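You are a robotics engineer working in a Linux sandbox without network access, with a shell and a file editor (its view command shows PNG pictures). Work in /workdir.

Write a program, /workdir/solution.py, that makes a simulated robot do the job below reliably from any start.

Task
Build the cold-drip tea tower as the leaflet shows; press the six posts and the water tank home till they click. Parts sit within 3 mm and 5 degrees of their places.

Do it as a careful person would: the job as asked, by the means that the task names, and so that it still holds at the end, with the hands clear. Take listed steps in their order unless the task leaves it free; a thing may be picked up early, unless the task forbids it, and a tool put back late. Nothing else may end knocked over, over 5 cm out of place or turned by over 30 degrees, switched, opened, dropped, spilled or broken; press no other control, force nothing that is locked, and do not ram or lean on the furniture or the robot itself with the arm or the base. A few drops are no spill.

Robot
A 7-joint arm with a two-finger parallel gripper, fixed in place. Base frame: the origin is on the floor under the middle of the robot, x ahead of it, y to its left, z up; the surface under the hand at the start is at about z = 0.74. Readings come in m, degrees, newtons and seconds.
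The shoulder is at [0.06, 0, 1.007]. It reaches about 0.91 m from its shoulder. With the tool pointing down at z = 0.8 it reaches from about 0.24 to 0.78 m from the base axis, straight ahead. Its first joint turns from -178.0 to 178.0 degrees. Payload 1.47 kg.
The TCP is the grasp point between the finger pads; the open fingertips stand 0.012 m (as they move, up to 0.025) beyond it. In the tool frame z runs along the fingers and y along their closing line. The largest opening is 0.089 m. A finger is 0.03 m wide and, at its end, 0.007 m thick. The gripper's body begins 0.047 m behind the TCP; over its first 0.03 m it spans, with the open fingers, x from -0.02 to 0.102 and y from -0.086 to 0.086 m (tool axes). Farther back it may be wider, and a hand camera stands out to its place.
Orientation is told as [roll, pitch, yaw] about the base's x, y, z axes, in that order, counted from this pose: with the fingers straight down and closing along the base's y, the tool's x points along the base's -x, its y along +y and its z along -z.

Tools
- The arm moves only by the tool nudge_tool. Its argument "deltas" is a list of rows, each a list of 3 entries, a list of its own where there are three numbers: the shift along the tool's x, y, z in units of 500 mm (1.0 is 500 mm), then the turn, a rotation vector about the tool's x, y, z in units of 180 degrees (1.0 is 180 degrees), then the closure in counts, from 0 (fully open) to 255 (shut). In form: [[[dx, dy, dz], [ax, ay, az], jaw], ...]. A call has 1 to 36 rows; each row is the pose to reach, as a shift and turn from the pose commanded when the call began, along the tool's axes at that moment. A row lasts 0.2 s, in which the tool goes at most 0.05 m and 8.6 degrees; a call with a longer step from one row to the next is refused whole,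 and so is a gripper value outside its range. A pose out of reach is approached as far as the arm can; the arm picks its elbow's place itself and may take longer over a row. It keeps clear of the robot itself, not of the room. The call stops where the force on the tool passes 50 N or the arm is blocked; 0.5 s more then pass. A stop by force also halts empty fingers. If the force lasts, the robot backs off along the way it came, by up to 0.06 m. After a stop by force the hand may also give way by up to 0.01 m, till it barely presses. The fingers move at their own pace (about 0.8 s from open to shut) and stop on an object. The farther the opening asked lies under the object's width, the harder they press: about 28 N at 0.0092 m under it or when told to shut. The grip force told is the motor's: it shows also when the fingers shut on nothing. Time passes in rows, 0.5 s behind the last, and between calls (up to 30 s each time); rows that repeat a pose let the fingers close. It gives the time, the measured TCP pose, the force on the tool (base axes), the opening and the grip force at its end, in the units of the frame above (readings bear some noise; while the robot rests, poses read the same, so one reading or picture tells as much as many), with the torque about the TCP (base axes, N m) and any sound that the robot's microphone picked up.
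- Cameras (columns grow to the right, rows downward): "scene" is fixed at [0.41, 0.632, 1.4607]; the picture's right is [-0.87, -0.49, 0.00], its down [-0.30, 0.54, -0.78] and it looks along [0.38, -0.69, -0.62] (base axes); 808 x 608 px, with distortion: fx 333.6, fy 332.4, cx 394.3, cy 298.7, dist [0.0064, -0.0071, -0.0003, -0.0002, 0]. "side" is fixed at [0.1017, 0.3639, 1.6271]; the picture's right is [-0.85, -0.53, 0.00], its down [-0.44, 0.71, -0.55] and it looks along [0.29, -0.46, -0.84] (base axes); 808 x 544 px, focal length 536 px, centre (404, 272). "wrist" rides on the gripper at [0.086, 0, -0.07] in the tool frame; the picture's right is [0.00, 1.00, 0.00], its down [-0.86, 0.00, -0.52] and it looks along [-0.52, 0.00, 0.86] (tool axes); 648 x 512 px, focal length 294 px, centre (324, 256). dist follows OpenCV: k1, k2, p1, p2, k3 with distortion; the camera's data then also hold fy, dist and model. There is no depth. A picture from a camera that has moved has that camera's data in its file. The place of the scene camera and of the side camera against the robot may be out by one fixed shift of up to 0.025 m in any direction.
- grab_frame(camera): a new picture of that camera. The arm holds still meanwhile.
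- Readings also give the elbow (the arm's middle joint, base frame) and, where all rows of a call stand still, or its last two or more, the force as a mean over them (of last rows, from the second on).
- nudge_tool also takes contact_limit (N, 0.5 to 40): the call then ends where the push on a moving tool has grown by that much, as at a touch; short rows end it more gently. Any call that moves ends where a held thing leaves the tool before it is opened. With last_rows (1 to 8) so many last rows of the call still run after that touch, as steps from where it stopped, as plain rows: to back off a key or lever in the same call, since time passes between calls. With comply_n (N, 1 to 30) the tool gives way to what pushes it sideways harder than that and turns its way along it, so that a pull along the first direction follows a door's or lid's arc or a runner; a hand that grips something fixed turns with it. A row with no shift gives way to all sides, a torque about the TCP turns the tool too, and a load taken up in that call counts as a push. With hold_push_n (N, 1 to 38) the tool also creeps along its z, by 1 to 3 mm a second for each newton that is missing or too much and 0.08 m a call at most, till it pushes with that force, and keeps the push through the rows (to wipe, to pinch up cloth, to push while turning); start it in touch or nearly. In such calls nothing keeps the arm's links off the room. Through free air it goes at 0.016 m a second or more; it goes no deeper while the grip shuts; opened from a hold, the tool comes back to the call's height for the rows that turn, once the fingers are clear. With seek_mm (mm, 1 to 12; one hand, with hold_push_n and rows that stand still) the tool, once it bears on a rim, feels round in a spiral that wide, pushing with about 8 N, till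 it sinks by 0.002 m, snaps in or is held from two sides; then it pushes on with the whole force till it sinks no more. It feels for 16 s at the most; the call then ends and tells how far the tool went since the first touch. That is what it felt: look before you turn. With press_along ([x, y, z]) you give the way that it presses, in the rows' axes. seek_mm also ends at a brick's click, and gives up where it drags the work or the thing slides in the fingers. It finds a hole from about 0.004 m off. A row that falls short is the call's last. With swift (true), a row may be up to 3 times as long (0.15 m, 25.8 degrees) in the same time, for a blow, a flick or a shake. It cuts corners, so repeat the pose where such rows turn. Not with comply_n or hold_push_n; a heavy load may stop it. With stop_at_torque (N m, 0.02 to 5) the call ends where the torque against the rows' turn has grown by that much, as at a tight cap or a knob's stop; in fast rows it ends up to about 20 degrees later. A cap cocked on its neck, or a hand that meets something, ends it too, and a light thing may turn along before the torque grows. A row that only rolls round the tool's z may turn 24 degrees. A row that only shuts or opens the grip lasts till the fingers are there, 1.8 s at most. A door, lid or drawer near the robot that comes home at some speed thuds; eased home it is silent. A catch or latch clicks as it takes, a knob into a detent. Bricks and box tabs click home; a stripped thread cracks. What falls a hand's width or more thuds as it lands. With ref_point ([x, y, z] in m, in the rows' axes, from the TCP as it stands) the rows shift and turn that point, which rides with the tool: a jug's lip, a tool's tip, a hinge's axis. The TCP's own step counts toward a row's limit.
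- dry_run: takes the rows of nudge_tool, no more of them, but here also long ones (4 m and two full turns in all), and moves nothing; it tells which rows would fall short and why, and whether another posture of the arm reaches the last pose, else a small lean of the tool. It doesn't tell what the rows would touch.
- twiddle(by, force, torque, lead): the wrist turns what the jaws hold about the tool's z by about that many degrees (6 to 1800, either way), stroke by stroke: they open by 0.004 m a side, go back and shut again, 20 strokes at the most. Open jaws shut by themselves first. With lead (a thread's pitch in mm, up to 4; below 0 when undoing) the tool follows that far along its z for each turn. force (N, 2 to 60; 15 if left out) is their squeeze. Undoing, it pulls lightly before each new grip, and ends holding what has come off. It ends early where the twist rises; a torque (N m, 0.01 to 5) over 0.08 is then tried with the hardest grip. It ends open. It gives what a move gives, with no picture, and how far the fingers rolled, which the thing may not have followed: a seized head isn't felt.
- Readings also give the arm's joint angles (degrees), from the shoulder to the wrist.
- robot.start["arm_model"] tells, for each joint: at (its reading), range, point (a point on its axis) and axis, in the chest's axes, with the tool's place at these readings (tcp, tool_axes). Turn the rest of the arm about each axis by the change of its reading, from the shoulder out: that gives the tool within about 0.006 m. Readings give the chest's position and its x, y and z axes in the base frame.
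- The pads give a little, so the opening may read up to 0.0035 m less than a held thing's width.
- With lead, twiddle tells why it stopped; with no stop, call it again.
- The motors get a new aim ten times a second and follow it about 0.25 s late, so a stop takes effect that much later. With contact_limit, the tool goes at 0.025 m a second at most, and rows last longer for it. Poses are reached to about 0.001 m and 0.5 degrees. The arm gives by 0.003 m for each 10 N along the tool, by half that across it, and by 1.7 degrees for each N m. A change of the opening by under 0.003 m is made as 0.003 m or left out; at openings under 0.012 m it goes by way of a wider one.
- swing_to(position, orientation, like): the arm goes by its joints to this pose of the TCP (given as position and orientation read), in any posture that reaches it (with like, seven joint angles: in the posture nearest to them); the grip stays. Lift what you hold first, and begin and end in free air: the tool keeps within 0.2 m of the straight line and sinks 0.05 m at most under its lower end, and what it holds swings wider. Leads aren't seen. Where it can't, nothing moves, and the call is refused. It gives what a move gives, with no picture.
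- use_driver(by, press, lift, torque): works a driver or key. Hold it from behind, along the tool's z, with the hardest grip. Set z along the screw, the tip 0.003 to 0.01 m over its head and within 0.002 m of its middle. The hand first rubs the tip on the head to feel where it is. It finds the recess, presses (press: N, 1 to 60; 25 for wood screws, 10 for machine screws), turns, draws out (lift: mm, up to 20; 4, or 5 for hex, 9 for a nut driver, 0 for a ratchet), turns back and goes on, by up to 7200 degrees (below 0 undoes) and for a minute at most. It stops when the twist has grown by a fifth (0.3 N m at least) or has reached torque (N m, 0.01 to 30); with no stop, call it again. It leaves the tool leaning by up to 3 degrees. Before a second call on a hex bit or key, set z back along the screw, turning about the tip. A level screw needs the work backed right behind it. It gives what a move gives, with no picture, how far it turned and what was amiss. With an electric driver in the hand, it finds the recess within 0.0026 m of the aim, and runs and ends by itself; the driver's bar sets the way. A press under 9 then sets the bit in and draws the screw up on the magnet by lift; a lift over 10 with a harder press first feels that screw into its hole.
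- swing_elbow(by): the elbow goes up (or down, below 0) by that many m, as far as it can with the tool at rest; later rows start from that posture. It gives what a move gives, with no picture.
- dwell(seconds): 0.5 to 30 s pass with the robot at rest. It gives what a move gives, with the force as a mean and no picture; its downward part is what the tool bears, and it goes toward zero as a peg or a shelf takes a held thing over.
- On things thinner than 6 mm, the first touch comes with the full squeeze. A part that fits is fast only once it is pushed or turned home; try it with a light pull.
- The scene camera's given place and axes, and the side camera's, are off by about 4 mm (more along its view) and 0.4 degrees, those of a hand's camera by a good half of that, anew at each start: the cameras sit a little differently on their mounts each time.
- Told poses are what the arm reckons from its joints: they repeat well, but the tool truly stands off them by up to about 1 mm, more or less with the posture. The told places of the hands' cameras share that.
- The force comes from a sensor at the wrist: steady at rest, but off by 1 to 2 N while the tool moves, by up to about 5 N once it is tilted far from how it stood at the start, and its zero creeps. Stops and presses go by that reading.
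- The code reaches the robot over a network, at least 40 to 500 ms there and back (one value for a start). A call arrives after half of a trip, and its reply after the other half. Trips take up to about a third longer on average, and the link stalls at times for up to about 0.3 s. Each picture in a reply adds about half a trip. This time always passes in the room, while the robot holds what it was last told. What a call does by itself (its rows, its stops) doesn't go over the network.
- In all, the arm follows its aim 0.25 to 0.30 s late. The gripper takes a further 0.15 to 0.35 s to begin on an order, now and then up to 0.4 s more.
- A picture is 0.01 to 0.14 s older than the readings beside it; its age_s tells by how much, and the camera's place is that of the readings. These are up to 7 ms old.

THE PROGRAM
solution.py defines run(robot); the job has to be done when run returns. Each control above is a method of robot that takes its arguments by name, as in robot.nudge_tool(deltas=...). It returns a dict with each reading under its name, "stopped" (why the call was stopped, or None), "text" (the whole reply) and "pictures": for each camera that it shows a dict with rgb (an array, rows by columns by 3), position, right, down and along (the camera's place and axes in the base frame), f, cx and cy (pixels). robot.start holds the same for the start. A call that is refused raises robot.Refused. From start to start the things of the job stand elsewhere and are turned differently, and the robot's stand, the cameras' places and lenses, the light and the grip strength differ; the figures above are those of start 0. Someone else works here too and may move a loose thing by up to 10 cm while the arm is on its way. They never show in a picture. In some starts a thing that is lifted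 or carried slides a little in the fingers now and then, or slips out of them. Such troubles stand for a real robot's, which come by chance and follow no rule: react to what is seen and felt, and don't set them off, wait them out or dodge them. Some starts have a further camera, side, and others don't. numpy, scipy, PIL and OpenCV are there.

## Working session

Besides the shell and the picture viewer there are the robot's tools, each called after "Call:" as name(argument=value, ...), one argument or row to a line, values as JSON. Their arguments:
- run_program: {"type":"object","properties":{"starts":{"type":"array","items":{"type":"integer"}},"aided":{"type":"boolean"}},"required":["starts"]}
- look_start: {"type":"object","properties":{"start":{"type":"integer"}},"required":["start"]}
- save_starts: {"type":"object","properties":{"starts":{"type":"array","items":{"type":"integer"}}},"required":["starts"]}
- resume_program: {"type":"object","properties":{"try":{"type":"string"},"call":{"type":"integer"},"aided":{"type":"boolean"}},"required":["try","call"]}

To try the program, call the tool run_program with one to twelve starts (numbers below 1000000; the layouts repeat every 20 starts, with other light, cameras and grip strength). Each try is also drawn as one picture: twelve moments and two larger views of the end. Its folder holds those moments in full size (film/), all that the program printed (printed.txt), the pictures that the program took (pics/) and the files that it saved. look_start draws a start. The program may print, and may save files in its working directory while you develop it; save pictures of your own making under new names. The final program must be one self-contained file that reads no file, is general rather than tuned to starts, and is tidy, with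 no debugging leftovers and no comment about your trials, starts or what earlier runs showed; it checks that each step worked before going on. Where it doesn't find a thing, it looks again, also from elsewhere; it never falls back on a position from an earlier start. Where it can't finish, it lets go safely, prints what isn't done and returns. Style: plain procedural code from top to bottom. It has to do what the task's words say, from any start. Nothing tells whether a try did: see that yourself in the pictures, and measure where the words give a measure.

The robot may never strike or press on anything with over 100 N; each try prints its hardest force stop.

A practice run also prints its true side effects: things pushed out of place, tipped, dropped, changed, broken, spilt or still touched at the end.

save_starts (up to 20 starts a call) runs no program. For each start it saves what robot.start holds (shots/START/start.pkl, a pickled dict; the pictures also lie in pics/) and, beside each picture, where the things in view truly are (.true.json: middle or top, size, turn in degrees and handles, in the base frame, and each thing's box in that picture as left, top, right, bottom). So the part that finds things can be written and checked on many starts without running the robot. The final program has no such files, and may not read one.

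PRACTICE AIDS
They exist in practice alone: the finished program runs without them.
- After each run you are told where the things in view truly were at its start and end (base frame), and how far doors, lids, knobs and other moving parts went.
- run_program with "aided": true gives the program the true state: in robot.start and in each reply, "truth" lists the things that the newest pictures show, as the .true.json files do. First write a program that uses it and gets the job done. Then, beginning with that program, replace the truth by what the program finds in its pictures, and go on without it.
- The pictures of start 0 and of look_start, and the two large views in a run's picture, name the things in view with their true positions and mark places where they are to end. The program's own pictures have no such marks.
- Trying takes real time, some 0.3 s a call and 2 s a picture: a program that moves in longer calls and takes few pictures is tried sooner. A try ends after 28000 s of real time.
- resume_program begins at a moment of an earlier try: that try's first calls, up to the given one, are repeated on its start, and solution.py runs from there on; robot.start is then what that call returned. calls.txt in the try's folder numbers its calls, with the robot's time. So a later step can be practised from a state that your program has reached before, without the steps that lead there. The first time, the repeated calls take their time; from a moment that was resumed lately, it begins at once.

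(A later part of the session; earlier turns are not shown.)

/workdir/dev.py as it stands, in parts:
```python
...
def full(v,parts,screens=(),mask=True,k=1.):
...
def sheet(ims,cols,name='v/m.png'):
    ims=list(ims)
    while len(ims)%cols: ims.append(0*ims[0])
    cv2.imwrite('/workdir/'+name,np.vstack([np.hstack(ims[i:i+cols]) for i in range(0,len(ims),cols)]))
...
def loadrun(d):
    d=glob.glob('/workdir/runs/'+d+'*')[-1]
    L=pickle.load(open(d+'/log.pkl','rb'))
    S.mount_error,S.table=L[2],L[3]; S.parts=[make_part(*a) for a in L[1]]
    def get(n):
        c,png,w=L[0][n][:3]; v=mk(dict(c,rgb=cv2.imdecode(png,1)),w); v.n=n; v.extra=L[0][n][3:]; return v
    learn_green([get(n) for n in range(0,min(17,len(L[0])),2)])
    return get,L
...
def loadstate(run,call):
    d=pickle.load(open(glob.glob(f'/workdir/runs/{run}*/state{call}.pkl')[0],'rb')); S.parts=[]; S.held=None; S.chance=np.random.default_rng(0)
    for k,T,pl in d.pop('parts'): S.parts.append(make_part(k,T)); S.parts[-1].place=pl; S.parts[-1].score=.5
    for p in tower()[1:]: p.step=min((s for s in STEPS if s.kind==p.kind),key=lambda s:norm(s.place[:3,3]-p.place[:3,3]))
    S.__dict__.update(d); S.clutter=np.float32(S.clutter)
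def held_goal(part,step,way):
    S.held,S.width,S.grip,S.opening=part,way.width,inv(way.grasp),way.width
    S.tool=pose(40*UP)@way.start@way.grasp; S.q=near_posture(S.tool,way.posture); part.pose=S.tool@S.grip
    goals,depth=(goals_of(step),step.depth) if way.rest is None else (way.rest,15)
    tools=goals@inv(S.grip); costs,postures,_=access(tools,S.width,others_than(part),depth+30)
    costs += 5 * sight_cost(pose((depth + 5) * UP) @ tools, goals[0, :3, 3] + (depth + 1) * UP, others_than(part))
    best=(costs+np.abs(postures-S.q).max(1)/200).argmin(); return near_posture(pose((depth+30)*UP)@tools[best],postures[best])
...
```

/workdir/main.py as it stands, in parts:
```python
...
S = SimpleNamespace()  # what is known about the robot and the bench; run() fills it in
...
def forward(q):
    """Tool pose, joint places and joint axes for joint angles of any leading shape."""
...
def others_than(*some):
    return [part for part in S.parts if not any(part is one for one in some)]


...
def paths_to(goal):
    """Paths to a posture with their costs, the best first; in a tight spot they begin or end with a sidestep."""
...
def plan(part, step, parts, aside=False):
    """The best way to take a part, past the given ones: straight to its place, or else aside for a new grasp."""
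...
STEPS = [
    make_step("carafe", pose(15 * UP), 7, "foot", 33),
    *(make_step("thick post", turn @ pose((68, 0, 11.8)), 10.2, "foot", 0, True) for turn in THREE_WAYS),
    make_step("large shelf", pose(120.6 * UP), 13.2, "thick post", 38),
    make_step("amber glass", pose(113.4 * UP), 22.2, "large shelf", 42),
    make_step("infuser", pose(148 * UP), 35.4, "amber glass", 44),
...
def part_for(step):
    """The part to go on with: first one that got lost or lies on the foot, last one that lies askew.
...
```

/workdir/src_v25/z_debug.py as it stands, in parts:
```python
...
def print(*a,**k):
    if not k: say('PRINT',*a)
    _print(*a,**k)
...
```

```bash
cd /workdir; sed -n '/== nozzle/,$p' runs/029_start166/log.txt | cut -c1-250 | head -90
```

```text
1435 == nozzle (call 740)
1443 inspect nozzle 0.70->0.74 moved 0.1 tilt 0 [770. 352. 767.] [118, 119] ERR [-0.5 -0.8 -0.4] tilt 0/0
1451 plan nozzle cost 5.3 tilt 30 open 52 [  33.   68.   -2.   48.  -28.   49. -113.] 
1460   approach [20  6  0] False off [-0.2  0.6  0.7] 0.2 F [0.1, 1.1, -0.4]
1465  took: v120 fit 0.76/0.72 shift [ 0.4  0.  -0.1] w 30.0
1466    #762 nudge_tool stop: stopped in row 6: the held thing left the tool; the commanded pose is now the measured one | heard None F [0.0, 0.8, -0.7] w 0.0163 at [738. 344. 938.] [  32.   50.    2.   56.  -30.   58. -116.]
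1466 SLIP nozzle at [748.2 340.4 910.4] low 143 from [769.9 351.8 739.5] foot [416.9 421. ]
1468 PRINT Trying again: the nozzle slipped out of the fingers.
1468 == nozzle (call 764)
1470    TRUTH moved drip nozzle [774. 348. 761.] [918. 458. 751.]
1475 inspect nozzle 0.00->0.13 moved 148.4 tilt 100 [603. 370. 762.] [121, 122] ERR [-322.5  -92.9    9.2] tilt 100/62
1485 inspect nozzle 0.13->0.27 moved 149.7 tilt 89 [456. 350. 782.] [123, 124] ERR [-460.6 -115.3   26.9] tilt 89/62
1485 PRINT Trying again: the nozzle is not in sight.
1570  find_tower [ 0.6  0.4 -0.6  0.  -0.   0.2]
1594 inspect nozzle 0.26->0.25 moved 8.0 tilt 87 [375. 447. 777.] [151, 152] ERR [-550.5   -8.9   31.3] tilt 87/62
1606 inspect nozzle 0.23->0.34 moved 5.6 tilt 79 [ 806. -188.  755.] [153, 154] ERR [-109.1 -638.4    8.6] tilt 79/62
1615 inspect nozzle 0.23->0.31 moved 13.1 tilt 145 [557. 254. 767.] [155, 156] ERR [-354.4 -205.2   21.7] tilt 145/62
1628 inspect nozzle 0.21->0.28 moved 57.4 tilt 96 [493. 437. 777.] [157, 158] ERR [-431.5  -21.7   32.6] tilt 96/62
1631 stock table 739.8 [-0.4 -1.8 -0.   0.   0.1 -0.1] foot 0.69 large 0.68 small 0.69 lid 0.63 thick 0.53 thick 0.51 thick 0.55 thin  0.61 thin  0.56 thin  0.61 infus 0.64 tank 0.54 dish 0.75 amber 0.63 caraf 0.44
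1631 == nozzle (call 911)
1642  tower v159 True fits 0.67 0.80 change [-0.2 -0.2] 0.39 ERR [ 0.  -1.7 -0.2] tilt 0/0
1642  tower v160 True fits 0.72 0.83 change [-0.2  0.1] -0.12 ERR [-0.2 -1.5 -0.2] tilt 0/0
1642  seat False False fits 0.10 0.16 [-0.1  0.2 -0.3 -0.1  0.1  1. ] ERR [-502.4  -30.6  221.1] tilt 0/62
1648  tower v161 True fits 0.71 0.83 change [-0.  0.] -0.01 ERR [-0.2 -1.5 -0.2] tilt 0/0
1648  tower v162 True fits 0.66 0.78 change [-0.1  0.1] 0.12 ERR [-0.3 -1.5 -0.2] tilt 0/0
1649  seat False False fits 0.09 0.15 [-0.1  0.3 14.8 -0.1 -0.1  0. ] ERR [-502.5  -30.6  236.2] tilt 0/62
1660 inspect nozzle 0.00->0.25 moved 218.1 tilt 45 [378. 449. 781.] [163, 164] ERR [-532.3  -13.7   29.4] tilt 45/62
1673 inspect nozzle 0.25->0.25 moved 20.4 tilt 55 [369. 431. 779.] [165, 166] ERR [-544.6  -33.4   23.7] tilt 55/62
1673 PRINT Trying again: the nozzle is not in sight.
1760  find_tower [ 0.4 -0.3 -0.6  0.  -0.  -0.4]
1784 inspect nozzle 0.27->0.27 moved 6.2 tilt 145 [555. 255. 769.] [193, 194] ERR [-356.2 -201.3   23.4] tilt 145/62
1799 inspect nozzle 0.23->0.31 moved 56.6 tilt 95 [490. 439. 777.] [195, 196] ERR [-436.3  -14.8   27.4] tilt 95/62
1812 inspect nozzle 0.22->0.30 moved 12.2 tilt 87 [451. 483. 782.] [197, 198] ERR [-470.    18.2   37. ] tilt 87/62
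1815 stock table 739.8 [-0.4 -1.8 -0.   0.   0.1 -0.1] foot 0.69 large 0.68 small 0.69 lid 0.72 thick 0.53 thick 0.51 thick 0.55 thin  0.61 thin  0.56 thin  0.61 infus 0.64 tank 0.55 dish 0.75 amber 0.63 caraf 0.44
1816 == nozzle (call 1069)
1825  tower v199 True fits 0.70 0.83 change [-0.7 -0.1] 0.37 ERR [-0.5 -1.5 -0.2] tilt 0/0
1826  tower v200 True fits 0.67 0.78 change [0.2 0.1] -0.03 ERR [-0.4 -1.4 -0.2] tilt 0/0
1826  seat False False fits 0.10 0.14 [-0.1 -0.1 -0.3  0.1 -0.2  0.5] ERR [-502.   -30.5  221.1] tilt 0/62
1833  tower v201 True fits 0.67 0.78 change [ 0. -0.] 0.01 ERR [-0.3 -1.4 -0.2] tilt 0/0
1833  tower v202 True fits 0.72 0.83 change [ 0.2 -0.4] -0.07 ERR [-0.2 -1.8 -0.2] tilt 0/0
1834  seat False False fits 0.12 0.15 [ 0.6 -0.4  0.7  0.3  0.4  0.4] ERR [-501.6  -30.   222.1] tilt 0/62
1849 inspect nozzle 0.00->0.30 moved 219.3 tilt 92 [421. 494. 773.] [203, 204] ERR [-491.5   28.5   22.9] tilt 92/62
1864 inspect nozzle 0.30->0.33 moved 117.9 tilt 90 [415. 377. 787.] [205, 206] ERR [-510.6  -85.3   35.9] tilt 90/62
1864 PRINT Trying again: the nozzle is not in sight.
1958  find_tower [ 0.4  0.1 -0.4  0.  -0.  -0.3]
1980 inspect nozzle 0.27->0.31 moved 9.1 tilt 88 [ 802. -185.  756.] [233, 234] ERR [-119.2 -635.7    9.7] tilt 88/62
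1989 inspect nozzle 0.25->0.26 moved 4.3 tilt 45 [570. 256. 768.] [235, 236] ERR [-347.7 -208.5   10.6] tilt 45/62
1994 stock table 739.8 [-0.4 -1.8 -0.   0.   0.1 -0.1] foot 0.69 large 0.68 small 0.69 lid 0.71 thick 0.53 thick 0.51 thick 0.55 thin  0.61 thin  0.56 thin  0.61 infus 0.64 tank 0.54 dish 0.75 amber 0.63 caraf 0.44
1994 == nozzle (call 1211)
2002  tower v237 True fits 0.68 0.80 change [-0.3 -0. ] 0.41 ERR [-0.2 -1.5 -0.2] tilt 0/0
2003  tower v238 True fits 0.71 0.83 change [-0.1 -0.1] -0.14 ERR [-0.3 -1.6 -0.2] tilt 0/0
2003  seat False False fits 0.10 0.15 [ 0.3 -0.3  0.3  0.3  0.3  0.9] ERR [-501.8  -30.2  221.7] tilt 0/62
2010  tower v239 True fits 0.71 0.82 change [ 0. -0.] 0.01 ERR [-0.3 -1.6 -0.2] tilt 0/0
2011  tower v240 True fits 0.66 0.79 change [ 0.1 -0. ] 0.08 ERR [-0.1 -1.6 -0.2] tilt 0/0
2012  seat False False fits 0.10 0.14 [ 0.4 -0.3  0.8  0.2  0.3 -0.4] ERR [-501.6  -30.1  222.2] tilt 0/62
2024 inspect nozzle 0.00->0.29 moved 219.7 tilt 92 [423. 494. 772.] [241, 242] ERR [-490.5   28.5   22.7] tilt 92/62
2036 inspect nozzle 0.29->0.31 moved 116.2 tilt 90 [401. 380. 777.] [243, 244] ERR [-521.9  -71.4   30.1] tilt 90/62
2036 PRINT Trying again: the nozzle is not in sight.
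2123  find_tower [ 0.3 -0.1 -0.5  0.  -0.  -0.3]
2150 inspect nozzle 0.26->0.27 moved 29.7 tilt 88 [467. 481. 781.] [271, 272] ERR [-447.6   30.6   33.5] tilt 88/62
2163 inspect nozzle 0.24->0.26 moved 14.6 tilt 64 [ 804. -186.  755.] [273, 274] ERR [-106.  -641.9    0.1] tilt 64/62
2176 inspect nozzle 0.21->0.29 moved 63.6 tilt 93 [488. 448. 780.] [275, 276] ERR [-429.5  -17.8   34.4] tilt 93/62
2190 inspect nozzle 0.20->0.30 moved 21.0 tilt 7 [457. 495. 798.] [277, 278] ERR [-459.7   32.1   39.3] tilt 7/62
2194 stock table 739.8 [-0.4 -1.8 -0.   0.   0.1 -0.1] foot 0.69 large 0.68 small 0.69 lid 0.71 thick 0.53 thick 0.51 thick 0.55 thin  0.61 thin  0.56 thin  0.61 infus 0.64 tank 0.54 dish 0.75 amber 0.63 caraf 0.44
2194 == nozzle (call 1381)
2204  tower v279 True fits 0.73 0.83 change [-0.5  0.1] 0.20 ERR [-0.3 -1.4 -0.2] tilt 0/0
2204  tower v280 True fits 0.67 0.79 change [ 0.1 -0.2] 0.08 ERR [-0.2 -1.6 -0.2] tilt 0/0
2205  seat False False fits 0.10 0.16 [ 0.2 -0.2  0.5  0.2  0.3  0.3] ERR [-501.9  -30.2  221.9] tilt 0/62
2212  tower v281 True fits 0.68 0.79 change [-0.2  0.2] -0.00 ERR [-0.5 -1.3 -0.2] tilt 0/0
2212  tower v282 True fits 0.72 0.83 change [ 0.2 -0.3] -0.06 ERR [-0.3 -1.6 -0.2] tilt 0/0
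2213  seat False False fits 0.10 0.15 [-0.4  0.2 12.1 -0.  -0.2  2.4] ERR [-502.4  -31.1  233.5] tilt 0/62
2226 inspect nozzle 0.00->0.24 moved 216.2 tilt 77 [452. 392. 780.] [283, 284] ERR [-456.9  -66.5   26.8] tilt 77/62
2241 inspect nozzle 0.24->0.35 moved 58.7 tilt 90 [491. 351. 764.] [285, 286] ERR [-429.2 -100.4   18.1] tilt 90/62
2241 PRINT Trying again: the nozzle is not in sight.
2336  find_tower [ 0.6 -0.1 -0.6  0.  -0.  -0.3]
2360 inspect nozzle 0.31->0.67 moved 43.0 tilt 61 [911. 456. 755.] [313, 314] ERR [-0.3 -0.3 -1.9] tilt 61/62
2364 stock table 739.8 [-0.4 -1.8 -0.   0.   0.1 -0.1] foot 0.69 large 0.68 small 0.69 lid 0.71 thick 0.53 thick 0.51 thick 0.55 thin  0.61 thin  0.56 thin  0.61 infus 0.64 tank 0.53 dish 0.75 amber 0.63 caraf 0.44 nozzl 0.67
2364 == nozzle (call 1519)
2373 inspect nozzle 0.67->0.67 moved 2.3 tilt 61 [912. 456. 753.] [315, 316] ERR [ 0.6 -0.4 -4. ] tilt 61/62
2382 plan nozzle cost inf tilt 165 open 0 [0. 0. 0. 0. 0. 0. 0.] 
2382 PRINT Trying again: there is no way to take the nozzle.
2382 == nozzle (call 1526)
2390 inspect nozzle 0.67->0.65 moved 0.2 tilt 63 [912. 456. 753.] [317, 318] ERR [ 0.6 -0.1 -4.1] tilt 63/62
2399 plan nozzle cost inf tilt 165 open 0 [0. 0. 0. 0. 0. 0. 0.] 
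2399 PRINT Trying again: there is no way to take the nozzle.
2399 PRINT Stopping: the nozzle could not be put in.
2399 PRINT Not built in: nozzle, tank, lid.
```

```bash
cd /workdir; grep -n -B7 -A22 "SLIP thin" runs/029_start167/log.txt | cut -c1-260 | head -90; grep -n "50 N\|passe" runs/029_start167/log.txt | cut -c1-300; grep -n -B7 -A8 "PRINT Trying" runs/029_start161/log.txt runs/029_start163/log.txt -h | cut -c1-250
```

```text
183-1190 == thin post (call 544)
184-1198 plan thin post cost 3.0 tilt 15 open 37 [ 48.   2.  -0. 137.  -8.  55. -22.] 
185-1207 inspect thin post 0.58->0.63 moved 0.7 tilt 0 [319. 252. 800.] [89, 90] ERR [-0.6  0.6  0.5] tilt 0/0
186-1214 plan thin post cost 3.0 tilt 15 open 37 [ 48.   2.  -0. 137.  -8.  55. -22.] 
187-1222   approach [20  6  0] False off [0.8 0.4 0.4] 0.6 F [0.5, -0.4, -0.2]
188-1225  took: v91 fit 0.73/0.80 shift [ 0.3 -0.1 -0.1] w 14.8
189-1227    #565 nudge_tool stop: stopped in row 9: the held thing left the tool; the commanded pose is now the measured one | heard None F [0.3, -0.2, -0.1] w 0.0 at [364. 220. 880.] [ 39.  -4.  -1. 136.  -5.  58.   8.]
190:1227 SLIP thin post at [366.4 217.9 843.4] low 52 from [319.7 251.5 747.5] foot [524.4 -43. ]
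191-1229 PRINT Trying again: the thin post slipped out of the fingers.
192-1229 == thin post (call 567)
193-1237 inspect thin post 0.00->0.53 moved 62.9 tilt 91 [315. 192. 766.] [92, 93] ERR [-1.2  0.6  0.6] tilt 91/90
194-1237 == thin post (call 573)
195-1250 plan thin post cost 3.0 tilt 15 open 37 [ 40.  -5.  -0. 144.  -1.  56.  -4.] 
196-1261 inspect thin post 0.57->0.57 moved 0.9 tilt 0 [304. 202. 800.] [94, 95] ERR [-0.1 -0.   0.5] tilt 0/0
197-1269 plan thin post cost 3.3 tilt 15 open 37 [ 40.  -5.  -0. 144.  -1.  56.  -4.] 
198-1278   approach [20  6  0] False off [-0.2  0.2 -0. ] 0.2 F [0.8, -0.1, -0.3]
199-1281  took: v96 fit 0.70/0.79 shift [-0.1 -0.5 -0. ] w 14.8
200-1286   carried, off [ 6.  0. -5. -0. -1.  0.  1.]
201-1291   carried, off [ 7. -0. -6.  0. -3. -0.  2.]
202-1292  grip v97 fits [6.1 6.1 7.3 6.9 5.9] change [0.1 0.7 0.5] [-0.1 -0.   0. ] ERR [0.4 1.1 0.1] tilt 0/1
203-1292  tower v97 True fits 0.69 0.79 change [-0.2  0.3] -0.07 ERR [-0.8  1.2 -0.2] tilt 0/0
204-1294   approach [17.6] False off [ 0.4 -0.7 17.1] 0.4 F [0.1, -0.2, -0.6]
205-1299  grip v98 fits [7.4 7.4 5.8 6.5 5.8] change [-0.   0.   0.1] [-0. -0.  0.] ERR [0.  0.9 0.1] tilt 0/1
206-1299  tower v98 True fits 0.69 0.78 change [-0.1 -0. ] 0.02 ERR [-0.9  1.2 -0.2] tilt 0/0
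207-1306   approach [11.6  8.6  4.3] False off [0.2 0.3 4.8] 0.4 F [0.2, -0.3, -0.8]
208-1313    #611 nudge_tool stop: stopped in row 4: the force on the tool changed by as much as was asked; the commanded pose now lies on the ro | heard None F [0.1, 0.1, 0.4] w 0.0148 at [477. -54. 954.] 
209-1313   approach [ 3.3 -2.  -7. ] True off [0.5 0.2 0.4] 0.4 F [0.1, 0.1, 0.4]
210-1316   push 13.0 {} moved [ 2.  -0.7 -0.6] F [-2.2, 1.4, 13.9] 
211-1319    #613 nudge_tool stop: None | heard snap F [-6.1, 2.2, 20.7] w 0.0148 at [479. -55. 953.] [ -4. -18.  -6. 142.   6.  41. 153.]
212-1319   push 20 {} moved [ 0.   0.2 -0.8] F [-6.1, 2.2, 20.7] 
--
218-1344 plan thin post cost 9.8 tilt 75 open 37 [ 49.  -9.   2. 166. -76.  32.  72.] 
219-1354   approach [20  6  0] False off [-0.5  0.5  0.8] 0.2 F [-2.2, 1.0, 3.7]
220-1358    #637 nudge_tool stop: stopped in row 1: the force on the tool passed its limit at 50 N (the readings are from after the stop); the c | heard None F [-0.8, -0.7, 0.2] w 0.014 at [297. 189. 788.] [ 48. -10.   4. 166. -75.  32.  72.]
221-1361  took: v102 fit 0.79/0.74 shift [ 0.1 -0.5 -0.1] w 14.0
222-1368   swung [ 44. -16. -11. 110.  -4.  98.  37.] [ 28. -15.   3. 110.  -1.  98.  33.]
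223-1370   swung [ 11.  15. -15.  81.  32. 117.  46.] [ -4.  14.   3.  82.  29. 115.  49.]
224-1373   carried, off [ 3. -0. -6.  0.  3.  2. -1.]
225:1374 SLIP thin post at [555.6 -75.6 957.5] low 165 from [353.2 228.  766.8] foot [524.5 -42.9]
226-1375    #648 nudge_tool stop: None | heard thud F [-0.3, 0.6, -0.6] w 0.0247 at [560. -95. 975.] [-31.  48.  -4.  67.  53. 123.  46.]
227-1376 PRINT Trying again: the thin post slipped out of the fingers.
228-1376 == thin post (call 649)
229-1382  tower v103 True fits 0.72 0.75 change [-0.1  0. ] 0.12 ERR [-0.6  1.1 -0.2] tilt 0/0
230-1383  tower v104 True fits 0.64 0.71 change [0.2 0.2] -0.02 ERR [-0.4  1.4 -0.2] tilt 0/0
231-1383  seat False False fits 0.13 0.19 [ 0.3 -0.5  0.2  0.4  0.3 -0. ] ERR [ 19.1 -75.2   1. ] tilt 1/0
232-1389  tower v105 True fits 0.64 0.72 change [-0.3 -0.1] 0.05 ERR [-0.7  1.2 -0.2] tilt 0/0
233-1389  tower v106 True fits 0.72 0.74 change [ 0.1 -0.1] 0.02 ERR [-0.6  1.1 -0.2] tilt 0/0
234-1389  seat False False fits 0.17 0.20 [ 0.  -0.   2.1  0.4 -0.2  0. ] ERR [ 18.6 -76.3   2.9] tilt 0/0
235-1410 inspect thin post 0.00->0.33 moved 146.5 tilt 180 [468. -13. 821.] [107, 108] ERR [-11.5  42.1 -97. ] tilt 180/0
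236-1430 inspect thin post 0.33->0.30 moved 100.5 tilt 14 [533. -90. 820.] [109, 110] ERR [ 53.1 -34.6 -96. ] tilt 14/0
237-1430 PRINT Trying again: the thin post is not in sight.
238-1514  find_tower [-0.1  0.1 -0.1 -0.   0.  -0.1]
239-1533 stock table 739.8 [-1.2 -0.3 -2.9 -0.1  0.1 -0.1] foot 0.78 large 0.69 small 0.71 lid 0.70 thick 0.59 thick 0.59 thick 0.59 thin  0.56 thin  0.57 infus 0.61 nozzl 0.71 tank 0.49 dish 0.79 amber 0.64 caraf 0.45 thin  0.60
240-1533 == thin post (call 765)
241-1555 inspect thin post 0.60->0.65 moved 0.7 tilt 89 [621.  46. 747.] [137, 138] ERR [-0.9  0.4 -0.9] tilt 89/90
242-1561 plan thin post cost 14.7 tilt 90 open 37 [  7.  34.  -0. 105.  -1.  41. -80.] 
243-1572   approach [20  6  0] False off [ 0.3 -0.4 -0.5] 0.2 F [0.2, -0.3, -0.2]
244-1576  took: v139 fit 0.72/0.72 shift [ 1.1 -0.3 -0. ] w 14.8
245-1583   swung [ -6. -15.  -8.  84.  -4.  86. -16.] [-16. -15.   0.  85.   0.  85. -19.]
246-1586   swung [-20.  12.  -8.  85.  35. 103.  14.] [-28.  12.   1.  85.  33. 102.  16.]
247-1592  grip v140 fits [5.  6.5 6.  6.6 5.2] change [-1.4  0.4 -0.4] [-0.   0.5  0.1] ERR [-0.1  1.7  1.6] tilt 1/1
220:1358    #637 nudge_tool stop: stopped in row 1: the force on the tool passed its limit at 50 N (the readings are from after the stop); the c | heard None F [-0.8, -0.7, 0.2] w 0.014 at [297. 189. 788.] [ 48. -10.   4. 166. -75.  32.  72.]
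226-1408  seat True True fits 0.61 0.60 [ 0.5  0.2 -0.6 -0.1 -0.1 -0. ] ERR [-0.5  1.1 -0.1] tilt 0/0
227-1408 == small shelf (call 685)
228-1409 plan small shelf cost 1.2 tilt 0 open 50 [ 15.  34.   0. 104.  -0.  41.  50.] 
229-1416 inspect small shelf 0.70->0.73 moved 0.7 tilt 0 [572. 177. 747.] [107, 108] ERR [-9.1 19.  -0.2] tilt 0/0
230-1416 plan small shelf cost 1.6 tilt 0 open 50 [ 16.  34.   0. 104.  -0.  41.  50.] 
231-1425    #701 nudge_tool stop: stopped in row 5: the force on the tool changed by as much as was asked; the commanded pose now lies on the ro | heard None F [-0.1, -0.4, 2.1] w 0.0508 at [611. 156. 776.] 
232-1425   approach [20  6  0] True off [3.2 3.6 9. ] 1.2 F [-0.1, -0.4, 2.1]
233:1427 PRINT Trying again: the hand met something on its way to the small shelf.
234-1427 == small shelf (call 703)
235-1428 plan small shelf cost 1.6 tilt 0 open 50 [ 23.  33.  -0. 107.  -0.  40. -62.] 
236-1431    TRUTH moved small oak shelf [582. 170. 747.] [656. 117. 747.]
237-1435 inspect small shelf 0.73->0.68 moved 91.3 tilt 0 [646. 124. 747.] [110, 111] ERR [-9.2 18.9 -0.2] tilt 0/0
238-1436 plan small shelf cost 2.3 tilt 0 open 50 [ 9. 45.  0. 85. -0. 50. 42.] 
239-1444   approach [20  6  0] False off [0.4 0.2 0.3] 0.3 F [0.3, 0.4, 0.2]
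240-1451  took: v112 fit 0.89/0.88 shift [-0.5  0.   0.1] w 28.0
241-1455   carried, off [-5. -0.  5.  1. -2. -1.  2.]
--
90- 907   push 2 {} moved [-0.9 -0.2  0. ] F [-0.3, -2.4, 2.7] 
91- 911  tower v68 True fits 0.77 0.76 change [0.1 0. ] -0.16 ERR [-1.5  1.1 -0.8] tilt 0/0
92- 911  seat True True fits 0.80 0.79 [ 0.6 -0.3 -1.5  0.2  0.4 -0. ] ERR [-1.2  1.6 -1.5] tilt 0/0
93- 911 == large shelf (call 337)
94- 921 inspect large shelf 0.65->0.68 moved 0.5 tilt 0 [629. 385. 747.] [69, 70] ERR [-5.5 30.3 -0.5] tilt 0/0
95- 921 plan large shelf cost 1.7 tilt 0 open 50 [30. 60.  0. 59. -0. 62. 81.] 
96- 931   approach [20  6  0] False off [0.8 0.2 0.1] 0.6 F [0.8, 0.1, -1.0]
97: 936 PRINT Trying again: the fingers did not close on the large shelf.
98- 936 == large shelf (call 362)
99- 939    TRUTH moved large oak shelf [641. 371. 747.] [595. 289. 747.]
100- 946 inspect large shelf 0.68->0.70 moved 93.8 tilt 0 [582. 304. 747.] [72, 73] ERR [-6.5 31.  -0.3] tilt 0/0
101- 946 plan large shelf cost 1.9 tilt 0 open 50 [ 33.  47.  -0.  81.   0.  52. -37.] 
102- 954   approach [20  6  0] False off [0.3 0.  0.8] 0.1 F [0.5, 0.3, -0.9]
103- 959  took: v74 fit 0.91/0.92 shift [ 0.6 -0.5 -0.1] w 28.2
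104- 972  grip v75 fits [8.5 8.5 7.9 7.4 6. ] change [-0.4  0.2  0. ] [0.  0.1 0. ] ERR [-2.8 31.3 -0.8] tilt 0/0
105- 972  tower v75 True fits 0.73 0.76 change [ 0.4 -0.8] 0.01 ERR [-1.1  0.3 -0.8] tilt 0/0
```

```bash
cd /workdir; for f in runs/02[0-9]_*/log.txt runs/01[5-9]_*/log.txt; do grep -H "SLIP" $f | sed 's/runs.//; s/.log.txt//' | cut -c1-150; done; ls -d runs/02[0-9]_* runs/01[5-9]_* | wc -l; cat drops.txt | head
```

```text
020_start70: 451 SLIP carafe at [179.  381.9 872.2] low 100 from [174.4 379.6 739.3] foot [403.7 439.6]
020_start91: 830 SLIP dish at [ 261.5 -443.7  787.9] low 40 from [ 262.1 -443.6  739.4] foot [522.8   4.4]
020_start91:1430 SLIP lid at [363.8  94.8 788.8] low 41 from [364.1  94.8 739.5] foot [526.2   6.6]
020_start93: 803 SLIP dish at [685.3 134.6 856.5] low 109 from [678.5 133.3 739.3] foot [471.  449.6]
021_start106: 986 SLIP dish at [536.6  87.2 788.2] low 40 from [535.9  87.1 739.4] foot [414.7 424.3]
021_start93:1127 SLIP thin post at [ 60.4 507.3 966.4] low 175 from [ 59.5 487.9 746.8] foot [471.8 448.4]
022_start125:1002 SLIP dish at [ 446.6 -392.   859.8] low 111 from [ 446.  -392.3  740.2] foot [500.6  46. ]
022_start125:1385 SLIP small shelf at [ 424.1 -206.3  765.6] low 18 from [ 423.9 -206.5  740.4] foot [500.1  47. ]
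022_start125:1418 SLIP small shelf at [ 437.5 -212.6  885.6] low 138 from [ 423.5 -205.8  740.2] foot [500.1  47. ]
023_start139: 505 SLIP thick post at [332.9 468.  858.4] low 60 from [198.5 406.5 747.5] foot [464.9 419.8]
024_start144: 585 SLIP thick post at [317.8 402.7 857.4] low 58 from [245.1 381.5 748.5] foot [476.8 331.3]
024_start144: 800 SLIP thick post at [255.4 455.7 847.5] low 48 from [197.8 473.5 748.5] foot [477.1 331.6]
024_start144:1152 SLIP infuser at [833.8  51.7 847.3] low 84 from [834.   51.9 740.8] foot [477.7 331.9]
024_start144:1423 SLIP thin post at [321.6 400.2 982.9] low 190 from [196.1 355.4 748.2] foot [477.6 331.5]
024_start144:1601 SLIP thin post at [316.3 397.2 919.8] low 127 from [172.1 402.4 748.9] foot [477.6 332.1]
024_start144:1791 SLIP thin post at [380.5 453.4 830.5] low 82 from [331.4 431.8 747.9] foot [477.3 332.3]
024_start144:1986 SLIP small shelf at [560.2 132.3 865.1] low 117 from [542.2 -18.2 740.2] foot [477.6 331.3]
024_start144:2152 SLIP nozzle at [750.1 148.5 851.8] low 96 from [721.3 127.1 755.5] foot [477.3 331.8]
024_start146: 487 SLIP carafe at [247.8 338.2 815.3] low 42 from [235.1 327.6 740.5] foot [417.9 421.9]
024_start146: 798 SLIP thick post at [283.1 481.3 955.4] low 156 from [163.9 528.4 747.7] foot [417.8 421.8]
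024_start146: 924 SLIP large shelf at [359.2 528.3 915.7] low 168 from [308.  672.8 740.1] foot [418.1 422.1]
024_start146:1168 SLIP infuser at [784.3 316.6 896.5] low 132 from [875.6 228.9 740.3] foot [418.6 422.1]
024_start149: 967 SLIP amber glass at [ 429.5 -583.2  822.1] low 42 from [ 429.  -583.1  740.9] foot [ 553.1 -142.3]
024_start149:1500 SLIP thin post at [386.  152.6 845.4] low 53 from [309.8 194.5 748.5] foot [ 553.3 -141.3]
024_start151: 503 SLIP carafe at [ 248.8 -131.4  826.2] low 53 from [ 248.2 -131.6  741. ] foot [522.9   3.7]
024_start151: 852 SLIP large shelf at [550.5 294.3 813.1] low 64 from [550.1 292.6 740.8] foot [523.    3.9]
024_start151:1240 SLIP thin post at [371.3 249.7 851.2] low 58 from [249.4 279.6 748.4] foot [523.3   4.2]
024_start151:1390 SLIP thin post at [399.4 154.7 895.9] low 104 from [264.8 230.  748.4] foot [523.4   3.7]
024_start156: 703 SLIP thick post at [445.8  88.5 848.5] low 50 from [381.4 177.5 747.9] foot [526.5 -92.4]
024_start156:1172 SLIP large shelf at [546.6  73.2 886.1] low 138 from [531.6 172.1 740.2] foot [526.6 -92.6]
024_start156:1520 SLIP tank at [ 329.2 -391.8  929.6] low 160 from [ 316.3 -343.   769.7] foot [527.6 -93. ]
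024_start156:1566 SLIP dish at [ 366.7 -302.4  822.3] low 74 from [ 320.9 -323.1  740.2] foot [527.6 -93. ]
024_start156:1626 SLIP small shelf at [ 451.6 -365.5  820.4] low 71 from [ 446.8 -331.2  740.3] foot [527.6 -93. ]
024_start156:2046 SLIP thin post at [423.3 211.9 847.1] low 55 from [346.4 290.2 748.1] foot [526.6 -92.3]
024_start156:2196 SLIP thin post at [457.6  95.4 909.1] low 159 from [437.1 187.3 747.5] foot [527.4 -92.8]
024_start156:2364 SLIP small shelf at [ 456.6 -387.   817.2] low 69 from [ 455.2 -386.   740.4] foot [528.2 -91.1]
024_start156:2587 SLIP tank at [ 354.7 -243.2  989.9] low 218 from [ 267.5 -275.8  769.7] foot [527.4 -92.4]
024_start159: 525 SLIP carafe at [347.4 333.3 826.6] low 55 from [285.7 274.2 739.7] foot [466.3 420. ]
024_start159:1003 SLIP amber glass at [611.7 339.  969.1] low 191 from [607.7 336.5 739.4] foot [466.7 420. ]
024_start159:1546 SLIP dish at [549.8 234.  820.7] low 73 from [544.1 123.9 740. ] foot [466.  419.7]
024_start159:1988 SLIP thin post at [232.8 454.1 943.5] low 151 from [124.2 422.  747.4] foot [466.6 419.4]
024_start159:2143 SLIP thin post at [319.7 445.7 922.2] low 175 from [260.3 447.9 747.4] foot [466.9 419.3]
024_start159:2297 SLIP small shelf at [408.6 193.2 909.2] low 162 from [392.2 188.3 739.6] foot [465.9 421.5]
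024_start159:2565 SLIP tank at [612.3  -5.3 875.2] low 106 from [568.   20.4 768.9] foot [467.3 419.8]
024_start159:2863 SLIP lid at [550.6 162.6 862.7] low 114 from [480.4  23.4 740. ] foot [467.  418.6]
025_start149:1768 SLIP lid at [572.4  30.7 995.5] low 246 from [571.6  31.7 741.1] foot [ 552.2 -142. ]
028_start178: 656 SLIP carafe at [342.1 405.2 824.3] low 52 from [237.7 357.3 740.6] foot [413.  417.7]
029_start166:1127 SLIP thin post at [180.6 453.5 897.4] low 105 from [178.2 453.2 747.6] foot [416.9 421.2]
029_start166:1466 SLIP nozzle at [748.2 340.4 910.4] low 143 from [769.9 351.8 739.5] foot [416.9 421. ]
029_start167:1227 SLIP thin post at [366.4 217.9 843.4] low 52 from [319.7 251.5 747.5] foot [524.4 -43. ]
029_start167:1374 SLIP thin post at [555.6 -75.6 957.5] low 165 from [353.2 228.  766.8] foot [524.5 -42.9]
029_start167:1845 SLIP lid at [266.7 -90.3 788.4] low 40 from [266.9 -90.  740.1] foot [524.4 -43.7]
69
dict(drop={'thick post':.35,'thin post':.35,'carafe':.5,'amber glass':.5,'infuser':.5,'nozzle':.5,'tank':.5,'small shelf':.4,'large shelf':.4,'dish':.4,'lid':.5},flip={})
```

```bash
cd /workdir; export OMP_NUM_THREADS=1 OPENBLAS_NUM_THREADS=1; cat > u58.py <<'E'
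from dev import *
loadstate('029_start166',740); step=STEPS[12]; part=part_for(step); way=plan(part,step,others_than(part))
goal=held_goal(part,step,way); print(S.q.round(),goal.round(),S.tool[:3,3],forward(goal)[0][:3,3])
for cost,path in paths_to(goal)[:9]:
    t=forward(path)[0][:,:3,3]; print('%.2f'%cost,' '.join('(%.0f,%.0f,%.0f)'%(x,y,z-S.table) for x,y,z in t))
E
python u58.py; python - <<'E'
from dev import *
get,L=loadrun('029_start166')
sheet([full(get(n),[],mask=False,k=.8) for n in (118,120,121,313,314,315)],3)
E
```

```text
[  33.   65.   -2.   46.  -27.   54. -113.] [  59.   -2.   -1.  112.  -29.   54. -115.] [760.23 355.11 834.59] [ 407.18  419.73 1057.63]
3.07 (725,337,240) (573,412,300) (407,420,318)
3.32 (725,337,285) (577,413,323) (407,420,318)
3.33 (689,319,330) (556,396,337) (407,420,318)
3.51 (760,355,150) (601,436,268) (407,420,318)
3.86 (689,319,375) (557,397,391) (407,420,375) (407,420,318)
4.02 (653,301,420) (407,420,420) (407,420,318)
4.53 (760,355,150) (604,380,410) (368,319,562) (407,420,318)
4.58 (725,337,285) (566,356,458) (368,319,562) (407,420,318)
4.64 (653,301,465) (541,384,480) (407,420,465) (407,420,318)
```

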